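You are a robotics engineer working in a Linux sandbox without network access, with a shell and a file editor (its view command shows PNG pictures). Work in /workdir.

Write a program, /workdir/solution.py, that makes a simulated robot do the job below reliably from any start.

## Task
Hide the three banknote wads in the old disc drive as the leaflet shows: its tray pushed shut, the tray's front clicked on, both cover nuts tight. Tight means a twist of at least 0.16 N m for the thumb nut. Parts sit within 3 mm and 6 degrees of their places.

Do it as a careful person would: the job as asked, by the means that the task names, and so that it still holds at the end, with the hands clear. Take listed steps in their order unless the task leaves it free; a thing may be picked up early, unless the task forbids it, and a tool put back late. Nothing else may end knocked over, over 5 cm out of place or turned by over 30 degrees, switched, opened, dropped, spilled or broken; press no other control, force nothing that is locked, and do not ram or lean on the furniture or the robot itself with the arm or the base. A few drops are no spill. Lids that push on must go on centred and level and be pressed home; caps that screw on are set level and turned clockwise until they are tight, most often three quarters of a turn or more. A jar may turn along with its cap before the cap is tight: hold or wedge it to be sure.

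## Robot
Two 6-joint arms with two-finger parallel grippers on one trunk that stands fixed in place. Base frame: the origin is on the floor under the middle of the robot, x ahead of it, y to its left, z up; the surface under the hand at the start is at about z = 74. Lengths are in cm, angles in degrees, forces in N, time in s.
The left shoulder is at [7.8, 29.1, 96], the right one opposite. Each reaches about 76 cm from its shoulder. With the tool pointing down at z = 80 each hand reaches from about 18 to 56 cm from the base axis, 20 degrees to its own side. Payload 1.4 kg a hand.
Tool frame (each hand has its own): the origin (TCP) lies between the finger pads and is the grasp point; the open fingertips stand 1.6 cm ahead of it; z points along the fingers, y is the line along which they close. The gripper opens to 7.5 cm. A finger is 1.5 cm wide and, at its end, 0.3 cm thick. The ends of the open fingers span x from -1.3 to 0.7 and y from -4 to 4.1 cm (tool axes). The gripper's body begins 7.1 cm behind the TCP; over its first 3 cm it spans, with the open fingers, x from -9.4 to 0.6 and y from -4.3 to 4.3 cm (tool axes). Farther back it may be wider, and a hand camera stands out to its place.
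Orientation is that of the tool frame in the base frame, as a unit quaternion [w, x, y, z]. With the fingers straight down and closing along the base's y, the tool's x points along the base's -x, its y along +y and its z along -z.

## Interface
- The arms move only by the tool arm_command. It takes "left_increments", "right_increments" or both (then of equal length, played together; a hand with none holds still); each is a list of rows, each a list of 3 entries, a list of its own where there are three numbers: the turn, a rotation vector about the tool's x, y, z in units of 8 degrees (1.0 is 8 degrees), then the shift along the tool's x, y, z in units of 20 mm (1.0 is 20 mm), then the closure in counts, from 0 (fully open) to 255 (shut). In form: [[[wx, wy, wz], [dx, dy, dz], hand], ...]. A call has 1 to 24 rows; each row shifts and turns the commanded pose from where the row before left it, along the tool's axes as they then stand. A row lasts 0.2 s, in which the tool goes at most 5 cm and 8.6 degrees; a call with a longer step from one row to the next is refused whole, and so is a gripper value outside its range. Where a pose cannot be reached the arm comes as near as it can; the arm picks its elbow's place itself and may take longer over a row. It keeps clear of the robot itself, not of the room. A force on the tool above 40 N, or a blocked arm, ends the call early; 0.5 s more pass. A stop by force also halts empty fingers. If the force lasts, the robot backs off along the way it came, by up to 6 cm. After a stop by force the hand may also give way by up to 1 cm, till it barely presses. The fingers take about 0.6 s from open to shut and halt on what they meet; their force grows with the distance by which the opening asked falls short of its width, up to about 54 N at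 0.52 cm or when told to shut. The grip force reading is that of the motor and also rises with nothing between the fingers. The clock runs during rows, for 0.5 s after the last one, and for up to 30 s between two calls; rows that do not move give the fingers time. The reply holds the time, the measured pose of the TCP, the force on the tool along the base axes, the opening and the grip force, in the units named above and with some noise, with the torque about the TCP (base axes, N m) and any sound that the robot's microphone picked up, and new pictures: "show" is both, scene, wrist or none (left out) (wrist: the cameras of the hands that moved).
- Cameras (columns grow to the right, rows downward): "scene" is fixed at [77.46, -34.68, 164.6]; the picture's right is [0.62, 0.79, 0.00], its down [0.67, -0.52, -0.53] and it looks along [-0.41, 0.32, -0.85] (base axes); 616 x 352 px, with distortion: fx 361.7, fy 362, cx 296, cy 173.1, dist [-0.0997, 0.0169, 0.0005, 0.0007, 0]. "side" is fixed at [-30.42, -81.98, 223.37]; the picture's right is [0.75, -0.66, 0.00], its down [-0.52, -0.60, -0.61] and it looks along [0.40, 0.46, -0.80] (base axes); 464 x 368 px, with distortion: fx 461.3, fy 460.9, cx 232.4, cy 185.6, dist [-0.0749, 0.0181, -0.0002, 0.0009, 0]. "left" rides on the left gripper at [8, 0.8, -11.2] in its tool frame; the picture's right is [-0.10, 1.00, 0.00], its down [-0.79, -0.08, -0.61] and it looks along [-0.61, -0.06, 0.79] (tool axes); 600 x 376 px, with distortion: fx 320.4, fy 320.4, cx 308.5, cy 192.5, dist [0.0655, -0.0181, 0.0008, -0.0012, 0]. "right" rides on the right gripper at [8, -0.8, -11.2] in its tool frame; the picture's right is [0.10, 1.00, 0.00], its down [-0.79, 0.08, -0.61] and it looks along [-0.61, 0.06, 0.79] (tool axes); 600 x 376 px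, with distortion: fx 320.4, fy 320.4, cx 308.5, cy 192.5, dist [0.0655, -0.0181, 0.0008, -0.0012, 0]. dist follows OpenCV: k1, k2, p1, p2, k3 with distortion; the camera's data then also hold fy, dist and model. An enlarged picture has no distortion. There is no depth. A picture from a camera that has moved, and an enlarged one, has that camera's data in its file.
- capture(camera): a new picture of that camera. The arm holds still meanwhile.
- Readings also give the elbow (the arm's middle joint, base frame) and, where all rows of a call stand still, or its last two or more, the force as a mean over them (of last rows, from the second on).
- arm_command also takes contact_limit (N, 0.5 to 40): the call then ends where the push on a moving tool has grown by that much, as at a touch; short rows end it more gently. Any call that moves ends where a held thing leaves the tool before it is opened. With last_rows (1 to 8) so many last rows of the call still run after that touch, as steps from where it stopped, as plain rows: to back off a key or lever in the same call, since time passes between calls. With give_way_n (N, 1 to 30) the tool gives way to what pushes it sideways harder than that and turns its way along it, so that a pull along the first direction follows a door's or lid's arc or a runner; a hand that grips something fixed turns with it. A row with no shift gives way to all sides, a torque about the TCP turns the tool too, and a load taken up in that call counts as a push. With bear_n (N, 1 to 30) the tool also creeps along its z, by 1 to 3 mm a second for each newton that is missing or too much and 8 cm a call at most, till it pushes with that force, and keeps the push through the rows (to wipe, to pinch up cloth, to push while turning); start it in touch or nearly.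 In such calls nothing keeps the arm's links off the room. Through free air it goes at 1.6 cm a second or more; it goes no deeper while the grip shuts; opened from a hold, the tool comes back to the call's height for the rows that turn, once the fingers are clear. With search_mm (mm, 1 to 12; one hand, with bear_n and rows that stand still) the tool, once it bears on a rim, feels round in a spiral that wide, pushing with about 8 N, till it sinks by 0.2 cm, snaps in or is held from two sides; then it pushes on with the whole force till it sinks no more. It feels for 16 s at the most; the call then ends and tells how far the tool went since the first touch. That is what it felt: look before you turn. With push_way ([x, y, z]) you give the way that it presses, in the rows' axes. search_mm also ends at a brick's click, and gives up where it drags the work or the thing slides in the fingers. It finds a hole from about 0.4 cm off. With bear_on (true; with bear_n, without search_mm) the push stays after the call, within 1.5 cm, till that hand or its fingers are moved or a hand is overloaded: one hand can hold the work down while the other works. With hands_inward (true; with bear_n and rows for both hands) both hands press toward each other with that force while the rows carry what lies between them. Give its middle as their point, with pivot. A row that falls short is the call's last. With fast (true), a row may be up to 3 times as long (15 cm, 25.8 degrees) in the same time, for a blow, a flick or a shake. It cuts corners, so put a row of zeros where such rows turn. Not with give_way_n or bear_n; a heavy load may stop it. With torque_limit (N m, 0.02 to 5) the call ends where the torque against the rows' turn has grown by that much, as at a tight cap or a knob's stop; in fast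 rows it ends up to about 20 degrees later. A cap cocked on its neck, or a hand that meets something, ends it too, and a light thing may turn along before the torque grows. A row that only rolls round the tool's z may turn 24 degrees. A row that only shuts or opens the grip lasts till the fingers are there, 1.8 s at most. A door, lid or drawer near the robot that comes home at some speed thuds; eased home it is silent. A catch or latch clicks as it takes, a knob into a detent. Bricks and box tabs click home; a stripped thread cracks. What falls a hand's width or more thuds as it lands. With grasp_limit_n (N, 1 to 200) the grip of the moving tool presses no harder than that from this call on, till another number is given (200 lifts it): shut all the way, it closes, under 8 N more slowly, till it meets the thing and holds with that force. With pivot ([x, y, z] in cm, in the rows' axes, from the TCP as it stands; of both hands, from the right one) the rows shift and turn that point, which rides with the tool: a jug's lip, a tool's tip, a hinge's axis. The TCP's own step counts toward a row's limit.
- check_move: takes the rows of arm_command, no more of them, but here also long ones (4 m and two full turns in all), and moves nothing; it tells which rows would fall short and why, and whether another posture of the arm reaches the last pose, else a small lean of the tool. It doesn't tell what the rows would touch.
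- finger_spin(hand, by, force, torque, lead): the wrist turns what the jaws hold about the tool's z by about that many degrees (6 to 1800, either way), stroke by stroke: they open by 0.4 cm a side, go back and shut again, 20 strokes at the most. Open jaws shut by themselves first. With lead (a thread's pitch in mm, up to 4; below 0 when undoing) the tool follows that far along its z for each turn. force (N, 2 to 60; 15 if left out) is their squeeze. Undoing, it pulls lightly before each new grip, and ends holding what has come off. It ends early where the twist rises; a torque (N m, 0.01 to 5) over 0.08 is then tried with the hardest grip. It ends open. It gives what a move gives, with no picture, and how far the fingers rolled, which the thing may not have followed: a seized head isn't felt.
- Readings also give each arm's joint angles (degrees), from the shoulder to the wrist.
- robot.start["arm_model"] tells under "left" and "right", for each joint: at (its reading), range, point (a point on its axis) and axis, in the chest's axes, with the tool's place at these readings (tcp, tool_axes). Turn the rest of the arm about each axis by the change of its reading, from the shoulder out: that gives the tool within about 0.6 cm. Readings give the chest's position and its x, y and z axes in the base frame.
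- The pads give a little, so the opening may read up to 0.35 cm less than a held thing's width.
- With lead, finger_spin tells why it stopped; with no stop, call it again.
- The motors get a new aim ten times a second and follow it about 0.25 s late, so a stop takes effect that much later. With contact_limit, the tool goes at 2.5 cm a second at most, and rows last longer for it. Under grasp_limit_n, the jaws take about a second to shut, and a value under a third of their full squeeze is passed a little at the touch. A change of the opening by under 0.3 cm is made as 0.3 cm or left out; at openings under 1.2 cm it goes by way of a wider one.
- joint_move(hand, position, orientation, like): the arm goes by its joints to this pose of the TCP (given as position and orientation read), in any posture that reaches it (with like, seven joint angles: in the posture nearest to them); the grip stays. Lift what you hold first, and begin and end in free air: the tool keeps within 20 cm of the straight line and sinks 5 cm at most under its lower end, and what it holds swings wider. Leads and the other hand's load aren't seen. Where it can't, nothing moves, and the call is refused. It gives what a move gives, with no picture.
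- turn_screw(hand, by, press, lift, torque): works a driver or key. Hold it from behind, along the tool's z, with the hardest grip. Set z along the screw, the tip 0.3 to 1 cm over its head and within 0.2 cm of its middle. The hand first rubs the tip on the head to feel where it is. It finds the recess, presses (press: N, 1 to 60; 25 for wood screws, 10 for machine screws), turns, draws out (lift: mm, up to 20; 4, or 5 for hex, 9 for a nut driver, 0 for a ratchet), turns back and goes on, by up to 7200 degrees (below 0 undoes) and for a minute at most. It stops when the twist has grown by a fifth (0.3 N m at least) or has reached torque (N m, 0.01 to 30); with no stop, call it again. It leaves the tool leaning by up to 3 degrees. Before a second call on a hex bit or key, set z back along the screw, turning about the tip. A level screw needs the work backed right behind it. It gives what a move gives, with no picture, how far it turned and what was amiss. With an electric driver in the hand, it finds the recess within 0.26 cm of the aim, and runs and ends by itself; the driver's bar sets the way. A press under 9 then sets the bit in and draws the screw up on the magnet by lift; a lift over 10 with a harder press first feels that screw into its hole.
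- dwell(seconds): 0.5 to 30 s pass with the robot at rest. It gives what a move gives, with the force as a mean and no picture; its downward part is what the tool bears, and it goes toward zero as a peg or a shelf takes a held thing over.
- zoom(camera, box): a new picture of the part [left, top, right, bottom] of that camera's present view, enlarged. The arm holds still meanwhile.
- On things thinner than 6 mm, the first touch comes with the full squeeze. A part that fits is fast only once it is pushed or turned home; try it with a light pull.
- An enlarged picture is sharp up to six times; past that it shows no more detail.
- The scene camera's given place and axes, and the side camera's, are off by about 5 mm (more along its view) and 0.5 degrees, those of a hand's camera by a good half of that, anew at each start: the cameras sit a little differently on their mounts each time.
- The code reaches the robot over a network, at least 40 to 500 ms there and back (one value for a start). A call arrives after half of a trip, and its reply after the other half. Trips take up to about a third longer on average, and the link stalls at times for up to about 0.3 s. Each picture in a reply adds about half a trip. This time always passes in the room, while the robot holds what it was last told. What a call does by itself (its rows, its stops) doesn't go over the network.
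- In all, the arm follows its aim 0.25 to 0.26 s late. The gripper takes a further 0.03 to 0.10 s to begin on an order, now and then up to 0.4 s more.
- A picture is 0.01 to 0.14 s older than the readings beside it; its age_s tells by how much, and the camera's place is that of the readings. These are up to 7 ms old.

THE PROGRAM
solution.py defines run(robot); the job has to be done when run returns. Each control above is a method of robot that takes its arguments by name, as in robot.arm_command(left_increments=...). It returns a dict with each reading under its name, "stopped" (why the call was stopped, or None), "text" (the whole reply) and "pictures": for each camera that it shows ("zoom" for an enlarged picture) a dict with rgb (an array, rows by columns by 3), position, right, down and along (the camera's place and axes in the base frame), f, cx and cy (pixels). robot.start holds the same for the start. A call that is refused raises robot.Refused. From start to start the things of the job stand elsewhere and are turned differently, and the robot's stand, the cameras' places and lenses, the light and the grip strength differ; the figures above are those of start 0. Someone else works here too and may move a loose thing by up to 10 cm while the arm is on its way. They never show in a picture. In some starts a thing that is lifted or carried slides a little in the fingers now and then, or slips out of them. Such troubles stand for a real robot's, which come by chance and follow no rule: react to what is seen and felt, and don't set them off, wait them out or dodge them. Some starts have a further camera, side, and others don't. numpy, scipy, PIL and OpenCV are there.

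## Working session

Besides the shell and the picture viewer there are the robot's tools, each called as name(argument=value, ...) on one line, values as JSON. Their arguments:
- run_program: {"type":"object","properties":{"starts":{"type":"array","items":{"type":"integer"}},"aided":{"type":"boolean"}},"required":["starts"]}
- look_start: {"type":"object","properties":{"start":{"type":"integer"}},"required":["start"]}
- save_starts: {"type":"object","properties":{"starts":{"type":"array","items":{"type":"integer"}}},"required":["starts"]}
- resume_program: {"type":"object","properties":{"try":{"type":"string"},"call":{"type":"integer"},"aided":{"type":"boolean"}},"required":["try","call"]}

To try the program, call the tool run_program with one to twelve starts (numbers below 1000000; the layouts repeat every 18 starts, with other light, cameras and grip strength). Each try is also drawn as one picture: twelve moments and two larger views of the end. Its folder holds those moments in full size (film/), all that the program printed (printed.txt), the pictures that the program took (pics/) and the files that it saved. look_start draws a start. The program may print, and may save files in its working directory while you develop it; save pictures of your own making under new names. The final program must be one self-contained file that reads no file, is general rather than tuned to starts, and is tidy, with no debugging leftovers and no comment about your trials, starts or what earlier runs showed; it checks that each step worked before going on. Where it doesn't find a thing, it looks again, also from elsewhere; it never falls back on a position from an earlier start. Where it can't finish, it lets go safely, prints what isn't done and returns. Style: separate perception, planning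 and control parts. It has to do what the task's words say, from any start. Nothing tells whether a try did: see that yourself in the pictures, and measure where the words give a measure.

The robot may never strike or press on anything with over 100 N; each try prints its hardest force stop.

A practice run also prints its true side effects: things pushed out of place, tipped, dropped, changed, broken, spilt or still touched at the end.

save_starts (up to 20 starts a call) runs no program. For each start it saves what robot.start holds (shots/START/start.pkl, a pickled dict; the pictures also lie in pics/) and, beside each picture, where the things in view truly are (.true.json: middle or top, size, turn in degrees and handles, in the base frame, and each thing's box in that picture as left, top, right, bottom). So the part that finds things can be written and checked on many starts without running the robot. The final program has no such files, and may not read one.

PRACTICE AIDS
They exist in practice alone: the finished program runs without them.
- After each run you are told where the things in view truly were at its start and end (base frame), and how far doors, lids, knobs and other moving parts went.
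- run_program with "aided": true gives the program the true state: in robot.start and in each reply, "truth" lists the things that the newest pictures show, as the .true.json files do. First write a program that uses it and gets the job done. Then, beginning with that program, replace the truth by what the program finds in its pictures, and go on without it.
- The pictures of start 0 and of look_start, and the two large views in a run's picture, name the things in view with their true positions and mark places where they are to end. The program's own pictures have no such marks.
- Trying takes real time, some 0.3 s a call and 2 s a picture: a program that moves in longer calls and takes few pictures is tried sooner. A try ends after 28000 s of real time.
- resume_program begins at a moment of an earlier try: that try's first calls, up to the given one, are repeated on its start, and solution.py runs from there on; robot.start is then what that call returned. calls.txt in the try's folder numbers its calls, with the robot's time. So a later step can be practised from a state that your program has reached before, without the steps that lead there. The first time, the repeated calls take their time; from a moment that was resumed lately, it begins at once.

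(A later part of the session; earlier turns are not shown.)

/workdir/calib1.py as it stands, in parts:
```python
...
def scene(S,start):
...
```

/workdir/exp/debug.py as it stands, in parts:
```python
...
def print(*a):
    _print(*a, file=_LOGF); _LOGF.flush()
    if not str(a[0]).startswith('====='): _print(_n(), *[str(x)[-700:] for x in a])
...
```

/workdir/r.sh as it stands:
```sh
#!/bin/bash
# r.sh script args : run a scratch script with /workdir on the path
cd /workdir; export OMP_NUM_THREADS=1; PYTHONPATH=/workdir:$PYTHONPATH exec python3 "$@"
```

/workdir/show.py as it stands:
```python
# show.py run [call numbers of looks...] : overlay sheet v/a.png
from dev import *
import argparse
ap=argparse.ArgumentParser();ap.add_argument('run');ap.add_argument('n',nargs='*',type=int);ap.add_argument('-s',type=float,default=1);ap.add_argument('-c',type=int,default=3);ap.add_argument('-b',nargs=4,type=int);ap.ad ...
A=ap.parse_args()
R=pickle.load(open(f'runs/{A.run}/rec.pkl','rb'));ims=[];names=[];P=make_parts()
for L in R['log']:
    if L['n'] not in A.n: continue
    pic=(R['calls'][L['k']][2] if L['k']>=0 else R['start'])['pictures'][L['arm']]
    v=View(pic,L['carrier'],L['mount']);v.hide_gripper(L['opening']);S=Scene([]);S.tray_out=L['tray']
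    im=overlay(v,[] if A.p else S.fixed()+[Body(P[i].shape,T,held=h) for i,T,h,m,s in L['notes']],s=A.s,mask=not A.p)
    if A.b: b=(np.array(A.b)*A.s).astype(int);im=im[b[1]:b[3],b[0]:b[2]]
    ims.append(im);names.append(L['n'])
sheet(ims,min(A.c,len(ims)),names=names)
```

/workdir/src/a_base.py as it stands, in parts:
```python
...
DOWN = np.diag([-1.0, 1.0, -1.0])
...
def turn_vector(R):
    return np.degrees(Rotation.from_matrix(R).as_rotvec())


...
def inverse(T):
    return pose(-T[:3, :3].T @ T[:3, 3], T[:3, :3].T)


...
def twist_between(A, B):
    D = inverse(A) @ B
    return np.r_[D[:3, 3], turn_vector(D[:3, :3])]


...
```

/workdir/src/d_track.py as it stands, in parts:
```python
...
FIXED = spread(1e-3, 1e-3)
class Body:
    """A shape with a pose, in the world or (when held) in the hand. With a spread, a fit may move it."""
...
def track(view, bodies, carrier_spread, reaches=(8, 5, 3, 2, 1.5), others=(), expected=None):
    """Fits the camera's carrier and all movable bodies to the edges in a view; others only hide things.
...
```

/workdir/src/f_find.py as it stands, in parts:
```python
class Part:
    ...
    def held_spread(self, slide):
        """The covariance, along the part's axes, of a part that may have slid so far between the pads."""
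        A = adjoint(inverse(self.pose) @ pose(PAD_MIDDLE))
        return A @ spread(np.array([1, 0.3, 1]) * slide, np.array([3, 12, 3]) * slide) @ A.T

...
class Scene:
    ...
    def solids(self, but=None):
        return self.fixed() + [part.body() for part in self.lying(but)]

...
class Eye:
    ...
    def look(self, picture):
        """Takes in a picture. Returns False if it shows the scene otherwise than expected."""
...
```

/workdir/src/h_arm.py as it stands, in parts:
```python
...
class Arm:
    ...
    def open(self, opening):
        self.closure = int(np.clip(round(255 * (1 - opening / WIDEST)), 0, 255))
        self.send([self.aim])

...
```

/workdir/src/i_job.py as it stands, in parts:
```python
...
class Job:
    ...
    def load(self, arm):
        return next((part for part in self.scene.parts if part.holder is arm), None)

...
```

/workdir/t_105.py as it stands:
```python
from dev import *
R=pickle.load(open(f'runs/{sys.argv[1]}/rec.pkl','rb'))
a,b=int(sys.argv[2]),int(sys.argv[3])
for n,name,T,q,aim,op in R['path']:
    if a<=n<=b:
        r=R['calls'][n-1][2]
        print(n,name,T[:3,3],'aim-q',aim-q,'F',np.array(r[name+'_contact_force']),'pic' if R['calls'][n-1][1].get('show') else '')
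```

View /workdir/v/a.png

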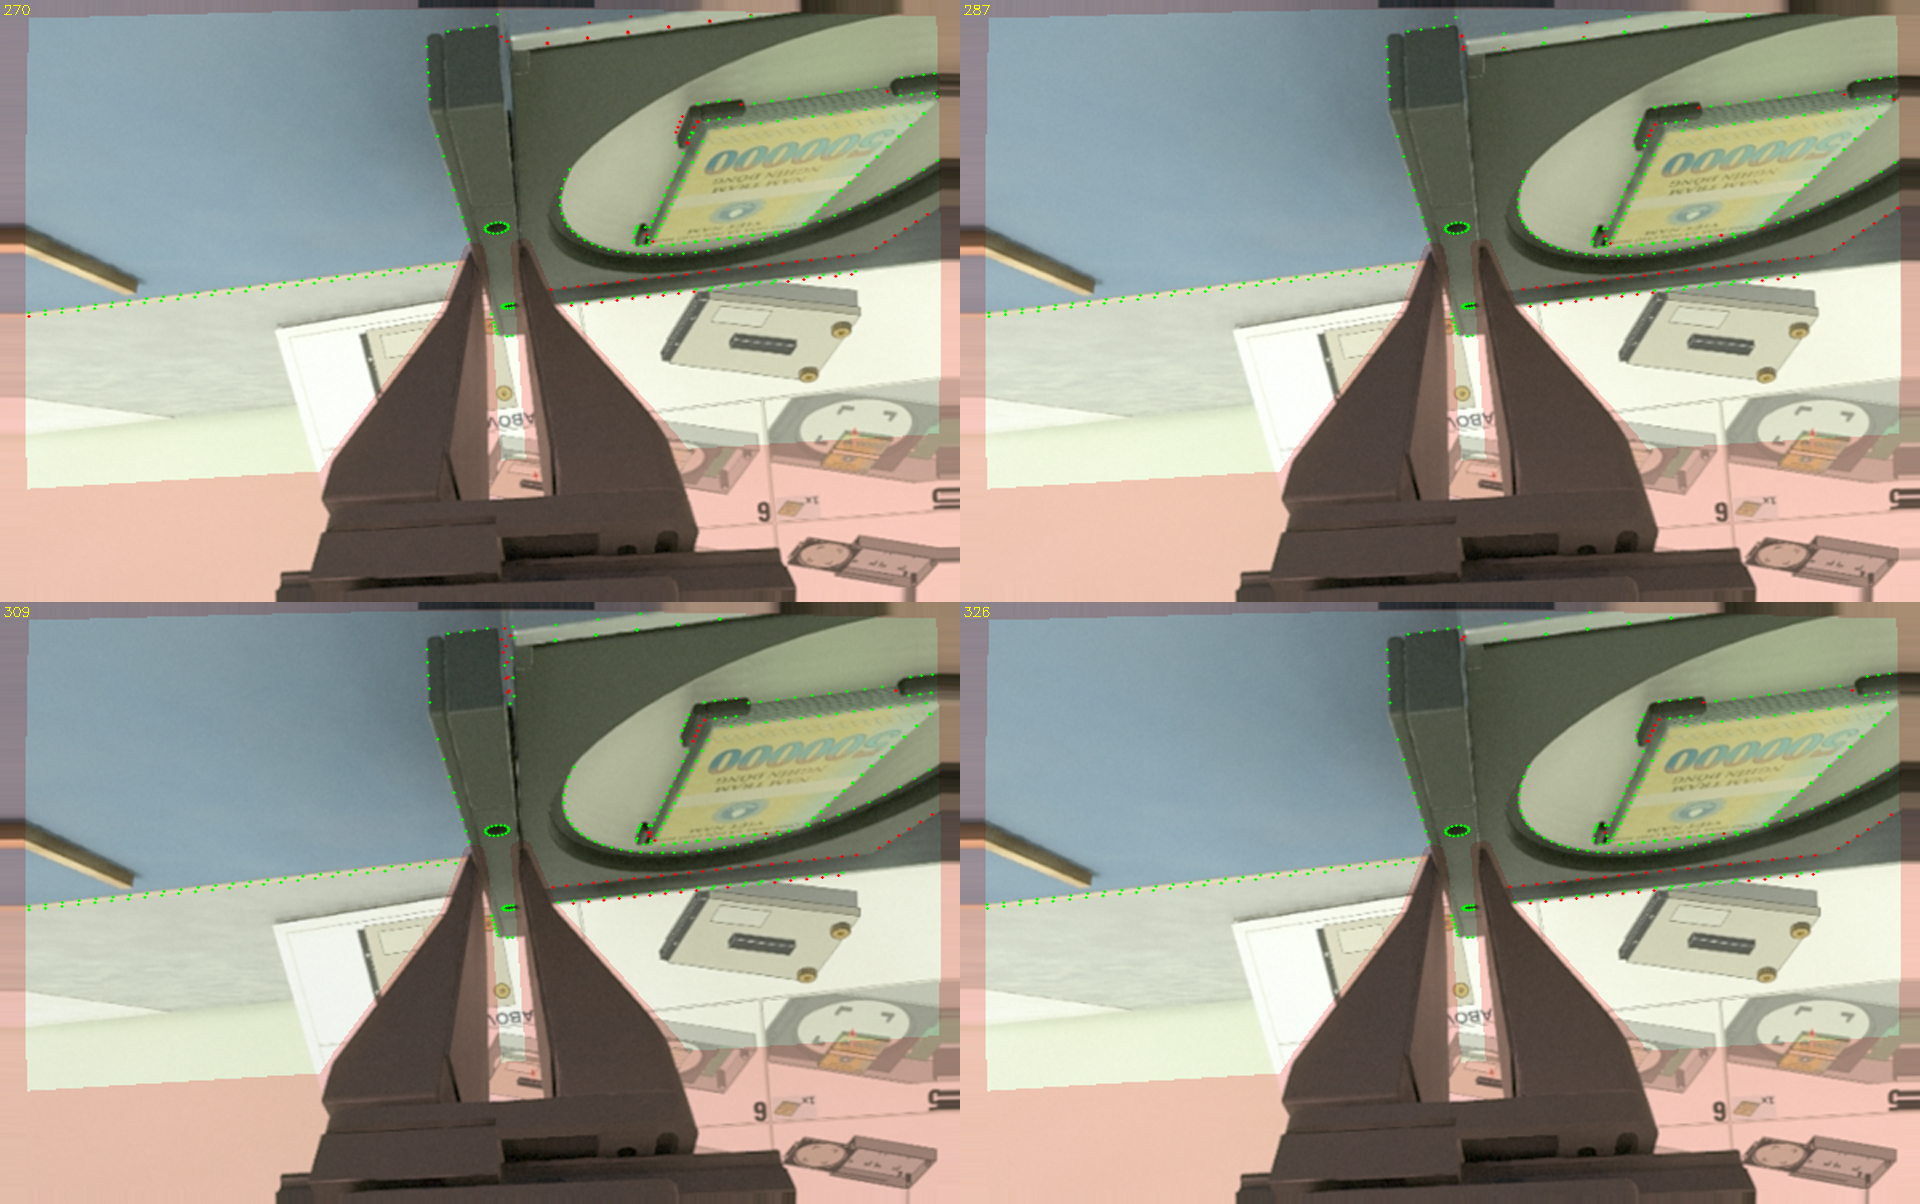

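```bash
cd /workdir && ./r.sh t_105.py 042_start105 428 448; cat > t_low.py <<'E'
from dev import *
import re,os
for d in sorted(glob.glob('runs/04[0-2]_start*')):
    if not os.path.exists(d+'/rec.pkl'): continue
    R=pickle.load(open(d+'/rec.pkl','rb'));path={p[0]:p for p in R['path']};what=None;out=[]
    for l in open(d+'/log.txt'):
        m=re.match(r'\s*(\d+)\s+(insert|set_down|try_thread) (\w+ ?\w*) \[',l)
        if m: what=(m[2],m[3])
        m=re.match(r'\s*(\d+)\s+lower .*-> (-?[\d.]+) \((\d+)\)',l)
        if m and what[0]=='insert':
            n,left,k=int(m[1]),float(m[2]),int(m[3])
            arm=path[n][1];Fz=[R['calls'][j-1][2][arm+'_contact_force'][2] for j in range(n-2,n+1)]
            lim={'cover':.43,'tray front':.25}.get(what[1],.27)
            out.append('%s:%.2f/%d/F%.1f%s'%(what[1].split()[-1],left,k,np.mean(Fz),'!' if left>lim else ''))
    print(d[5:],' '.join(out))
E
./r.sh t_low.py
```

```text
428 left [ -0.56 -10.73   6.02] aim-q [ 0.12  0.07  0.18 -0.    0.03  0.  ] F [ 0.2 -0.1 -0.9] pic
429 left [ -0.67 -10.78   5.99] aim-q [ 0.18 -0.78  0.2   0.1  -0.   -0.07] F [ 0.2  0.5 -1.3] 
430 left [ -0.65 -10.76   5.99] aim-q [ 0.13 -0.38  0.03  0.12  0.01 -0.01] F [ 0.8 -1.   0.2] pic
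431 left [ -0.64 -10.71   5.84] aim-q [ 0.13  0.98  0.28 -0.41  0.13  0.2 ] F [-2.6  2.   1.6] 
432 left [ -0.64 -10.72   5.85] aim-q [ 0.13  1.23  0.32 -0.58 -0.03  0.07] F [ 0.2 -1.4  2. ] 
433 left [ -0.72 -10.8    5.82] aim-q [ 0.14  1.08  0.44 -0.73 -0.05  0.36] F [-2.9  1.8  0.6] 
434 left [ -0.54 -10.61   5.81] aim-q [ 0.02  1.07  0.52 -0.8   0.48  0.4 ] F [-3.2  3.2  0.2] 
435 left [ -0.82 -10.92   5.6 ] aim-q [ 0.52  0.91  0.57 -0.75 -0.53  0.32] F [ 2.5 -2.3  1. ] 
436 left [ -0.58 -10.66   5.58] aim-q [ 0.03 -0.15  0.69 -0.63  0.36 -0.15] F [ 1.  -1.8 -0.9] 
437 left [ -0.61 -10.67   5.67] aim-q [ 0.31 -0.34  0.2  -0.3   0.02  0.29] F [ 2.3 -3.7 -0.8] 
438 left [ -0.74 -10.81   5.67] aim-q [ 0.14 -0.05  0.54 -0.66  0.2   0.  ] F [ 1.7 -1.  -0.9] 
439 left [ -0.61 -10.64   5.39] aim-q [ 0.    1.11 -0.18  0.12  0.08 -0.06] F [ 1.1 -2.  -0.4] 
440 left [ -0.75 -10.85   5.5 ] aim-q [ 0.08  0.16  0.66 -0.9   0.13  0.09] F [-1.2  0.8 -0.2] 
441 left [ -0.61 -10.62   5.45] aim-q [ 0.01 -0.14 -0.04 -0.06  0.43  0.18] F [-0.5  1.4  0. ] 
442 left [ -0.77 -10.84   5.41] aim-q [ 0.08  0.3   0.07 -0.26  0.16  0.22] F [ 2.1 -2.  -0.5] 
443 left [ -0.61 -10.66   5.32] aim-q [-0.02  0.01  0.37 -0.46  0.44  0.17] F [ 2.  -3.1  0.8] 
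444 left [ -0.66 -10.69   5.29] aim-q [ 0.19  1.11 -0.01 -0.3   0.13  0.26] F [-2.9  1.4  2.2] 
445 left [ -0.8  -10.88   5.28] aim-q [ 0.3   0.92  0.16 -0.74 -1.03  0.54] F [-1.3  3.7  1.8] 
446 left [ -0.61 -10.67   5.33] aim-q [-0.21  0.9   0.4  -0.86  0.54  0.19] F [-1.4  0.2  0.6] 
447 left [ -0.71 -10.79   5.32] aim-q [ 0.19  0.97  0.24 -0.73 -0.54  0.17] F [0.2 0.3 1.1] 
448 left [ -0.58 -10.65   5.31] aim-q [ 0.08  1.04  0.08 -0.49  0.38  0.37] F [ 0.1 -1.   1.2] 
040_start101 wad:-0.03/11/F0.6 wad:0.08/15/F1.9 card:0.08/12/F1.1 wad:0.01/10/F0.1 front:0.03/9/F1.0 cover:0.12/15/F-0.9
040_start90 wad:0.03/11/F0.9 wad:0.02/7/F1.4 card:0.09/9/F2.0 wad:0.02/6/F1.5 front:-0.08/7/F0.1 cover:0.06/20/F0.8
040_start91 wad:0.03/9/F1.6 wad:0.01/11/F0.3 card:0.07/8/F1.9 wad:0.08/11/F0.8 front:-0.04/5/F0.6 cover:0.04/24/F1.5
040_start92 wad:-0.01/13/F1.4 wad:0.03/7/F0.1 card:0.14/16/F0.2 wad:0.00/7/F0.1 front:-0.06/5/F0.3 cover:-0.00/21/F-0.2
040_start93 wad:0.09/10/F1.8 wad:-0.03/8/F0.7 card:0.11/17/F1.2 wad:-0.00/11/F1.5 front:0.01/9/F0.7
040_start94 wad:0.02/7/F0.4 wad:0.04/15/F2.2 card:0.74/7/F1.7! card:0.67/24/F0.3! card:0.69/17/F2.2! card:0.71/17/F1.1! card:0.72/21/F1.4! card:0.64/18/F2.9! card:0.71/24/F1.8! card:0.76/24/F1.8! card:0.75/20/F2.2! card:0.71/15/F4.1!
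040_start95 wad:0.17/10/F3.3 wad:-0.01/21/F2.0 wad:0.02/11/F1.2 card:0.10/24/F-0.3 wad:-0.03/5/F-0.5 front:0.41/14/F1.0! front:0.45/8/F1.9! front:0.18/8/F2.5
040_start96 wad:0.06/11/F1.1 wad:-0.02/9/F0.6 card:0.11/22/F1.4 wad:-0.02/6/F0.2 front:0.00/6/F1.3 cover:0.08/15/F1.2
040_start97 wad:0.08/15/F1.6 wad:0.02/8/F1.0 card:0.11/8/F2.6 wad:0.12/19/F1.1 front:-0.05/7/F1.3 cover:0.72/18/F0.8! cover:0.13/15/F0.3
040_start98 wad:0.05/7/F4.4 wad:0.02/8/F0.3 card:0.18/19/F1.2 wad:0.01/6/F0.9 front:0.01/4/F0.0 cover:0.02/24/F-1.7
040_start99 wad:0.02/24/F1.9 wad:0.05/15/F1.6 card:0.02/11/F0.5 wad:0.01/4/F0.9 front:0.05/11/F1.7 cover:0.03/10/F-0.0
041_start100 wad:0.40/12/F2.1! wad:0.44/9/F3.1! wad:0.68/14/F1.5! wad:0.40/16/F1.4! wad:0.34/16/F3.4! wad:0.79/23/F3.0! wad:0.02/12/F-0.2 wad:-0.01/11/F1.3 card:0.08/15/F1.0 wad:0.02/6/F0.3 front:0.02/3/F0.2 cover:0.08/17/F0.1
041_start93 wad:0.05/18/F0.6 wad:-0.00/9/F0.2 card:0.02/9/F0.1 wad:-0.00/7/F0.6 front:0.02/6/F0.1 cover:0.10/24/F0.3
041_start94 wad:0.07/15/F0.5 wad:0.01/12/F0.9 card:0.68/12/F1.4! card:0.12/22/F1.7 wad:0.03/4/F0.6 front:0.23/24/F-1.5 cover:0.07/20/F-0.3
041_start95 wad:-0.00/8/F1.9 wad:-0.02/9/F0.4 card:-0.01/6/F1.2 wad:0.03/6/F1.4 front:-0.06/22/F0.5 cover:0.27/16/F-0.9
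041_start97 wad:0.09/13/F1.0 wad:0.01/5/F0.6 card:0.10/12/F3.0 wad:-0.01/5/F0.5 front:0.03/6/F1.2 cover:0.02/15/F-0.2
042_start102 wad:0.02/8/F0.6 wad:0.03/22/F0.1 card:0.09/9/F3.4 card:0.08/14/F0.6 wad:0.01/2/F1.3 front:0.06/11/F1.3 cover:0.68/22/F-1.4! cover:0.99/13/F-1.2! cover:1.20/11/F0.2! cover:0.98/19/F-0.5! cover:0.59/14/F-1.3! cover:1.13/8/F0.2! cover:0.85/9/F0.8! cover:1.00/18/F0.4! cover:0.96/21/F0.7! cover:0.83/13/F0.2! cover:0.07/14/F0.7
042_start103 wad:0.07/18/F0.7 wad:0.44/14/F2.1! wad:0.06/11/F0.8 card:0.06/12/F1.8 wad:-0.00/3/F0.4 front:-0.04/6/F0.7 cover:0.07/16/F0.4
042_start104 wad:0.02/7/F0.7 wad:-0.03/16/F0.3 card:0.04/24/F0.1 wad:0.02/8/F0.0 front:-0.03/9/F0.8 cover:-0.05/11/F-1.1
042_start105 wad:0.12/13/F1.2 wad:0.01/13/F0.4 card:0.06/23/F0.3 wad:-0.00/7/F1.4 front:0.62/6/F1.2! front:0.79/5/F3.3! front:0.86/5/F1.8! front:0.87/5/F1.5! front:0.81/5/F2.5! front:0.80/5/F2.8! front:0.82/5/F2.0! front:0.87/5/F2.8! front:0.12/18/F1.0 cover:0.04/22/F-1.4
042_start106 wad:0.01/15/F1.6 wad:-0.02/5/F0.4 card:0.11/20/F0.5 wad:0.03/8/F1.7 front:-0.02/9/F0.8 cover:0.03/16/F-1.9
042_start107 wad:0.03/14/F0.2 wad:0.02/9/F0.2 card:0.01/5/F-0.8 wad:-0.01/3/F-0.3 front:-0.03/8/F0.4 cover:0.02/10/F-1.1
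042_start108 wad:0.02/12/F1.9 wad:0.02/10/F-0.2 card:0.08/24/F1.0 wad:0.01/3/F-0.4 front:-0.00/8/F0.4 cover:0.02/14/F-0.8
042_start109 wad:-0.01/12/F0.3 wad:-0.02/18/F1.1 card:0.09/14/F1.0 wad:0.07/14/F2.4 front:-0.04/13/F1.0 cover:0.01/18/F-0.8
042_start110 wad:0.03/10/F-0.2 wad:-0.00/3/F0.5 card:0.09/14/F-1.0 wad:-0.01/7/F0.2 front:-0.01/19/F0.0 cover:0.04/24/F-0.6
042_start111 wad:0.02/8/F0.7 wad:0.01/6/F1.6 card:0.12/10/F-0.2 wad:0.01/8/F1.0 front:0.12/10/F2.6 cover:0.95/11/F-1.2! cover:0.02/23/F-0.9
042_start112 wad:0.09/13/F1.3 wad:0.02/9/F0.6 card:0.04/9/F1.5 wad:-0.01/15/F0.2 front:0.13/24/F1.2 cover:0.08/16/F0.0
042_start113 wad:-0.01/5/F0.9 wad:0.73/11/F1.7! wad:0.98/5/F1.5! wad:0.76/9/F2.6! wad:0.77/12/F2.8! wad:0.99/6/F2.1! wad:0.86/11/F2.9! wad:0.94/11/F1.9! wad:0.78/14/F2.2! wad:0.79/6/F1.9! wad:1.38/24/F2.8! wad:0.11/11/F1.4 card:0.07/12/F1.2 wad:0.08/13/F1.1 front:-0.01/11/F-0.0 cover:0.18/14/F-0.7
```

```bash
cd /workdir && awk '$1>=380 && $1<=720' runs/042_start102/log.txt | grep -v "round_up\|settle" | cut -c1-210 | head -100
```

```text
 381      trace right tray front
 382        look right 0.80 [-0.05  0.05  0.01  0.05  0.09  0.12] card:0.72/14 wad:0.73/91 front:0.90/45[-0.03 -10.67 3.54 y-89.8 t0.1]
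 382  seat cover
 382    fetch cover
 382      transfer cover -> (<left p20 h-90 w1.82> [0.00 0.15 2.96 y-0.0 t0.0] True) (0) 
 382      pick cover <left p20 h-90 w1.82>
 385        look left 0.72 [ 0.18  0.15  0.3  -0.06 -0.35  0.56] card:0.38/11 wad:0.79/34 cover:0.83/108[2.01 25.19 -0.12 y-0.2 t0.2] nut:0.24/1
 387        look left 0.67 [ 0.07  0.07  0.11  0.05 -0.13  0.1 ] card:0.53/3 cover:0.85/107[2.01 25.15 -0.13 y-0.2 t0.3]
 391        look left 0.76 [ 0.    0.02  0.03 -0.05  0.06  0.02] cover:0.89/106[1.99 25.12 -0.14 y-0.1 t0.2]
 393        shut 50 -> None (1) (1.95, 52.7)
 395        look left 0.65 [ 0.02 -0.    0.01 -0.03 -0.05  0.03] cover*:0.86/90[1.63 25.32 1.81 y-0.0 t1.3]
 395      pick  -> True (13) 
 395    fetch  -> [0.00 0.15 2.96 y-0.0 t0.0] (13) 
 395    insert cover [0.00 0.15 2.96 y-0.0 t0.0] 0.33
 395      line_up cover [0.00 0.15 2.96 y-0.0 t0.0]
 397        look left 0.70 [ 0.05  0.04  0.01  0.23 -0.2  -0.31] front:0.74/13 cover*:0.82/57[-6.18 0.63 6.71 y-0.4 t1.2]
 399        look left 0.68 [ 0.01  0.    0.02  0.04 -0.04 -0.09] front:0.78/13 cover*:0.80/56[-6.07 0.31 6.06 y-0.2 t0.7]
 402        look left 0.73 [ 0.1   0.03 -0.02  0.09 -0.16  0.23] cover*:0.84/65[0.28 0.35 5.94 y0.3 t0.3] nut:0.76/14 nut:0.76/11
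 406        look left 0.69 [ 0.02 -0.02 -0.05  0.03 -0.02  0.1 ] cover*:0.81/89[-0.06 0.26 4.13 y-0.0 t1.0] nut:0.77/20 nut:0.72/16
 417        look left 0.72 [ 0.01  0.02 -0.02  0.05 -0.03  0.04] cover*:0.83/66[0.11 0.16 4.53 y-0.1 t0.2] nut:0.82/20 nut:0.74/17
 422        look left 0.72 [ 0.02  0.01 -0.02  0.05 -0.05  0.03] cover*:0.83/66[0.06 0.17 4.52 y0.0 t0.2] nut:0.83/20 nut:0.74/17
 444      lower [0.01 0.58 6.13 y-90.1 t160.1] 12.63 -> 0.68 (22) [ 0.08 -0.04 -0.68 -0.15 -0.35 -0.16]
 445      line_up cover [-0.05 0.20 2.96 y-0.0 t0.0]
 446        look left 0.75 [ 0.04  0.    0.    0.1  -0.11 -0.  ] cover*:0.86/90[-0.22 0.20 3.95 y-0.0 t0.5] nut:0.82/20 nut:0.76/16
 449        look left 0.72 [-0.    0.01 -0.01  0.03 -0.01 -0.  ] cover*:0.83/66[-0.08 0.15 4.65 y0.0 t0.2] nut:0.82/19 nut:0.75/15
 462      lower [-0.03 0.65 6.13 y-90.0 t160.0] 12.63 -> 0.99 (13) [ 0.05 -0.05 -0.99  0.07  0.14 -0.05]
 463      line_up cover [0.01 0.05 2.96 y-0.0 t0.0]
 464        look left 0.72 [-0.   -0.02  0.   -0.02 -0.    0.  ] cover*:0.78/89[-0.25 0.23 4.27 y0.0 t0.1] nut:0.77/20 nut:0.76/16
 466        look left 0.73 [-0.    0.01 -0.01  0.04 -0.02 -0.02] cover*:0.83/65[0.11 -0.08 4.63 y0.0 t0.8] nut:0.83/20 nut:0.74/17
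 475        look left 0.73 [ 0.   -0.01  0.    0.   -0.02  0.02] cover*:0.83/65[0.04 0.08 4.51 y-0.0 t0.3] nut:0.83/20 nut:0.74/17
 486      lower [0.03 0.52 6.13 y-90.0 t160.0] 12.63 -> 1.20 (11) [ 0.02  0.09 -1.2   0.06 -0.1  -0.08]
 487      line_up cover [0.09 0.26 2.96 y-0.0 t0.0]
 488        look left 0.72 [-0.05 -0.02  0.01 -0.03  0.08 -0.06] cover*:0.83/65[0.25 0.05 4.88 y0.3 t0.3] nut:0.77/19 nut:0.74/16
 490        look left 0.74 [ 0.02  0.01 -0.03  0.07 -0.05  0.06] cover*:0.83/65[-0.05 0.12 4.36 y-0.1 t0.4] nut:0.83/20 nut:0.75/17
 499        look left 0.73 [-0.01 -0.02  0.   -0.03  0.01 -0.03] cover*:0.84/68[-0.08 0.41 4.46 y-0.1 t0.5] nut:0.78/19 nut:0.72/15
 508        look left 0.72 [-0.03  0.01 -0.02  0.04  0.04 -0.04] cover*:0.84/65[0.09 0.22 4.52 y0.0 t0.3] nut:0.82/20 nut:0.71/17
 527      lower [0.11 0.75 6.13 y-90.0 t160.0] 12.63 -> 0.98 (19) [ 0.07 -0.09 -0.98 -0.23 -0.45  0.06]
 528      line_up cover [-0.17 0.12 2.96 y-0.0 t0.0]
 529        look left 0.73 [-0.   -0.01  0.   -0.02  0.    0.01] cover*:0.79/88[-0.16 0.42 4.38 y-0.1 t0.8] nut:0.78/18 nut:0.73/14
 532        look left 0.74 [ 0.03  0.02 -0.02  0.05 -0.05  0.05] cover*:0.84/65[-0.15 0.08 4.42 y-0.1 t0.2] nut:0.79/20 nut:0.75/16
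 546      lower [-0.15 0.62 6.14 y-90.0 t160.2] 12.63 -> 0.59 (14) [-0.11 -0.07 -0.59 -0.05 -0.08 -0.1 ]
 547      line_up cover [0.18 0.04 2.96 y-0.0 t0.0]
 548        look left 0.75 [-0.01 -0.01 -0.   -0.01  0.   -0.02] cover*:0.77/88[-0.06 0.10 4.09 y0.1 t0.1] nut:0.83/20 nut:0.74/17
 550        look left 0.75 [-0.01 -0.02  0.01 -0.03  0.01 -0.  ] cover*:0.85/64[0.18 -0.08 4.66 y0.1 t0.5] nut:0.83/20 nut:0.76/17
 561        look left 0.74 [-0.02  0.01 -0.02  0.04  0.03 -0.03] cover*:0.86/64[0.24 -0.04 4.44 y-0.1 t0.5] nut:0.82/20 nut:0.74/17
 569      lower [0.21 0.57 6.14 y-89.9 t160.1] 12.63 -> 1.13 (8) [-0.06 -0.   -1.13  0.21  0.16 -0.12]
 570      line_up cover [-0.06 0.39 2.96 y-0.0 t0.0]
 571        look left 0.74 [ 0.02 -0.01  0.01 -0.03 -0.04  0.02] cover*:0.87/63[0.23 -0.01 4.63 y0.1 t0.1] nut:0.84/20 nut:0.72/17
 575        look left 0.75 [-0.   -0.02  0.02 -0.05 -0.   -0.  ] cover*:0.89/62[-0.10 0.42 4.41 y0.0 t0.4] nut:0.80/19 nut:0.78/16
 584      lower [-0.04 0.96 6.14 y-89.9 t160.1] 12.63 -> 0.85 (9) [ 0.04  0.04 -0.85 -0.54 -0.5   0.07]
 585      line_up cover [-0.13 -0.11 2.96 y-0.0 t0.0]
 586        look left 0.75 [ 0.02  0.02 -0.03  0.06 -0.05  0.03] cover*:0.81/87[-0.15 0.39 4.28 y0.0 t0.8] nut:0.82/20 nut:0.79/16
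 589        look left 0.74 [ 0.01  0.    0.01  0.   -0.02  0.05] cover*:0.78/87[-0.23 -0.08 4.30 y-0.0 t0.3] nut:0.83/20 nut:0.75/16
 593        look left 0.72 [-0.03 -0.   -0.01  0.02  0.06 -0.05] cover*:0.89/62[-0.06 0.01 4.44 y0.1 t0.2] nut:0.80/20 nut:0.69/17
 604        look left 0.75 [-0.   -0.01  0.   -0.02  0.   -0.01] cover*:0.89/61[-0.07 -0.16 4.42 y-0.0 t0.2] nut:0.84/20 nut:0.72/17
 632      lower [-0.10 0.48 6.15 y-89.8 t160.0] 12.63 -> 1.00 (18) [ 0.01  0.02 -1.   -0.15 -0.15  0.07]
 633      line_up cover [0.31 0.26 2.96 y-0.0 t0.0]
 634        look left 0.74 [ 0.02  0.02 -0.02  0.06 -0.05  0.03] cover*:0.89/61[-0.19 -0.06 4.37 y-0.0 t0.5] nut:0.82/20 nut:0.73/16
 636        look left 0.74 [-0.01 -0.01  0.01 -0.01  0.01  0.01] cover*:0.90/59[0.18 0.26 4.10 y0.1 t0.4] nut:0.82/20 nut:0.76/17
 639        look left 0.73 [-0.03 -0.01  0.   -0.01  0.05 -0.05] cover*:0.91/58[0.31 0.28 4.39 y0.2 t0.1] nut:0.81/20 nut:0.70/17
 660      lower [0.34 0.87 6.16 y-89.8 t159.9] 12.63 -> 0.96 (21) [-0.   -0.12 -0.96 -0.26 -0.17 -0.28]
 661      line_up cover [-0.34 0.29 2.96 y-0.0 t0.0]
 662        look left 0.74 [ 0.02 -0.   -0.    0.   -0.04  0.03] cover*:0.93/56[0.25 0.43 4.30 y0.4 t0.5] nut:0.81/20 nut:0.74/17
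 665        look left 0.75 [ 0.05  0.02  0.04  0.09 -0.14 -0.01] cover*:0.87/82[-0.31 0.44 4.22 y-0.1 t0.6] nut:0.80/19 nut:0.75/15
 671        look left 0.74 [ 0.01  0.01 -0.01  0.04 -0.02  0.01] cover*:0.81/65[-0.27 0.25 4.43 y-0.1 t0.2] nut:0.81/19 nut:0.74/15
 681        look left 0.74 [ 0.02 -0.    0.   -0.01 -0.04  0.03] cover*:0.94/55[-0.17 0.08 4.75 y-0.0 t0.4] nut:0.84/18 nut:0.74/15
 703      lower [-0.30 0.89 6.15 y-89.8 t159.9] 12.63 -> 0.83 (13) [-0.03  0.1  -0.83 -0.13  0.11  0.02]
 704    insert  -> False (309) 
 704    place_aside cover -> [-9.00 22.00 0.00 y-0.0 t0.0] (0) 
 704    set_down cover [-9.00 22.00 0.00 y-0.0 t0.0]
 706      look left 0.59 [ 0.14  0.03  0.04 -0.   -0.26  0.21] card:0.39/4 cover*:0.85/60[-9.07 21.57 1.87 y-0.0 t0.9]
 714      lower [-8.97 22.58 3.12 y-89.9 t159.8] 0 0.50 -> -0.00 (5) [ 0.09 -0.01  0.   -0.23 -0.12 -0.12]
 714      release cover
 717      look left 0.68 [-0.02 -0.01  0.05 -0.13 -0.02  0.05] card:0.49/7 cover:0.91/108[-9.02 22.09 -0.07 y0.3 t0.2] nut:0.20/2
 717    fetch cover
 717      transfer cover -> (<right p20 h90 w1.82> [0.00 0.15 2.96 y-0.0 t0.0] True) (0) 
 717      pick cover <right p20 h90 w1.82>
 720        look right 0.86 [ 0.09 -0.19 -0.17 -0.49 -0.23 -0.07] cover:0.91/94[-9.03 22.12 -0.04 y0.3 t0.3]
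```

```bash
cd /workdir && cat > t_ih.py <<'E'
from dev import *
R=pickle.load(open(f'runs/{sys.argv[1]}/rec.pkl','rb'));a,b=int(sys.argv[2]),int(sys.argv[3])
for L in R['log']:
    if a<=L['n']<=b:
        for i,T,h,m,s in L['notes']:
            if h: print(L['n'],'tool in part',inverse(T)[:3,3],turn_vector(inverse(T)[:3,:3]@DOWN.T),'%.2f/%.0f'%(m,s),'tool',L['carrier'][:3,3])
            elif i==5: print(L['n'],'lying; tool in part',(inverse(T)@L['carrier'])[:3,3])
E
./r.sh t_ih.py 042_start102 385 470; ./r.sh show.py 042_start102 391 395 402 422 446 529 -s 1.1 -c 3
```

```text
385 lying; tool in part [-0.05  1.03  9.36]
387 lying; tool in part [0.   0.63 5.39]
391 lying; tool in part [0.1  0.49 3.62]
395 tool in part [0.01 0.41 3.28] [-15.97 -15.35 -89.  ] 0.86/90 tool [ 1.72 25.73  5.09]
397 tool in part [0.01 0.41 3.27] [-15.94 -15.33 -88.99] 0.82/57 tool [-6.16  0.97  9.98]
399 tool in part [0.01 0.41 3.26] [-15.94 -15.34 -88.98] 0.80/56 tool [-6.05  0.68  9.33]
402 tool in part [0.01 0.41 3.26] [-15.99 -15.34 -88.98] 0.84/65 tool [0.28 0.76 9.21]
406 tool in part [0.01 0.42 3.27] [-15.94 -15.34 -89.  ] 0.81/89 tool [0.   0.64 7.4 ]
417 tool in part [0.01 0.42 3.27] [-15.95 -15.33 -89.  ] 0.83/66 tool [0.12 0.58 7.8 ]
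422 tool in part [0.01 0.43 3.27] [-15.97 -15.32 -88.99] 0.83/66 tool [0.07 0.59 7.79]
446 tool in part [0.02 0.45 3.27] [-15.97 -15.39 -88.96] 0.86/90 tool [-0.18  0.63  7.23]
449 tool in part [0.02 0.46 3.27] [-15.97 -15.37 -88.96] 0.83/66 tool [-0.07  0.62  7.92]
464 tool in part [0.02 0.47 3.28] [-15.94 -15.37 -88.97] 0.78/89 tool [-0.22  0.69  7.54]
466 tool in part [0.02 0.47 3.27] [-15.95 -15.37 -88.96] 0.83/65 tool [0.1  0.43 7.9 ]
```

View /workdir/v/a.png

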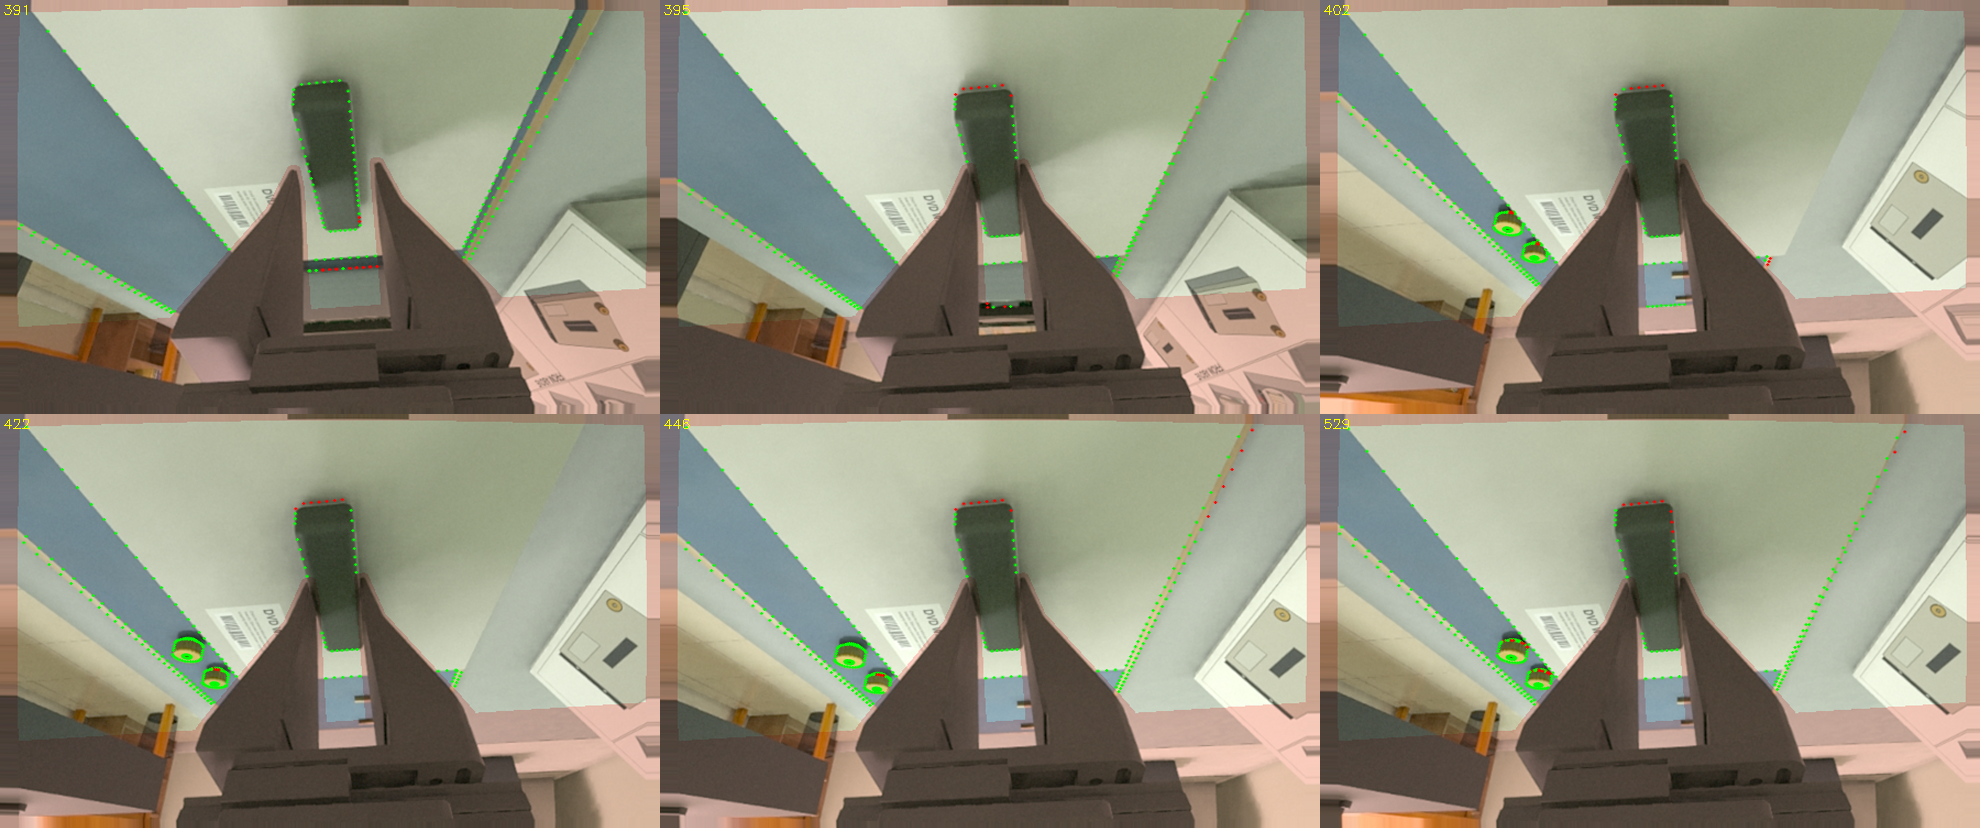

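```bash
cd /workdir && SRC=/workdir/old/src_ctx14c ./r.sh replay.py 042_start102 395 446 && cat > t_102.py <<'E'
from replay import *
S=pickle.load(open('v/snap_042_start102.pkl','rb'));ims=[]
for n in (395,446):
  for slide in (0,.1,.2,.3):
    eye,pic=copy.deepcopy(S[n]);part=[p for p in eye.scene.parts if p.holder is eye.arm][0];T=part.pose
    if slide: part.doubt=part.doubt+part.held_spread(slide)
    eye.look(pic)
    b=Body(part.shape,part.pose,None,True);track(eye.view,[b],FIXED,(1.5,),eye.scene.solids())
    print(n,slide,twist_between(T,part.pose),'match %.2f/%.0f'%(b.match,b.seen),np.sqrt(np.diag(part.doubt)))
E
./r.sh t_102.py
```

```text
395 0 [-0.01  0.01  0.    0.05  0.01  0.03] match 0.86/90 [0.02 0.07 0.02 0.18 0.23 0.16]
395 0.1 [-0.03 -0.1  -0.    0.18 -0.13  0.04] match 0.89/88 [0.02 0.05 0.02 0.18 0.24 0.16]
395 0.2 [-0.03 -0.14 -0.    0.23 -0.17  0.05] match 0.92/87 [0.02 0.04 0.02 0.17 0.24 0.17]
395 0.3 [-0.03 -0.15 -0.    0.23 -0.18  0.05] match 0.92/87 [0.02 0.04 0.02 0.17 0.24 0.17]
446 0 [-0.01 -0.02 -0.01  0.04  0.04 -0.04] match 0.86/90 [0.01 0.05 0.01 0.16 0.12 0.12]
446 0.1 [-0.01 -0.1  -0.01  0.16  0.02 -0.08] match 0.90/88 [0.01 0.05 0.02 0.17 0.18 0.15]
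446 0.2 [-0.02 -0.14 -0.02  0.2   0.   -0.09] match 0.92/87 [0.02 0.04 0.02 0.17 0.22 0.16]
446 0.3 [-0.02 -0.14 -0.02  0.2  -0.01 -0.1 ] match 0.92/87 [0.02 0.04 0.02 0.17 0.23 0.16]
```

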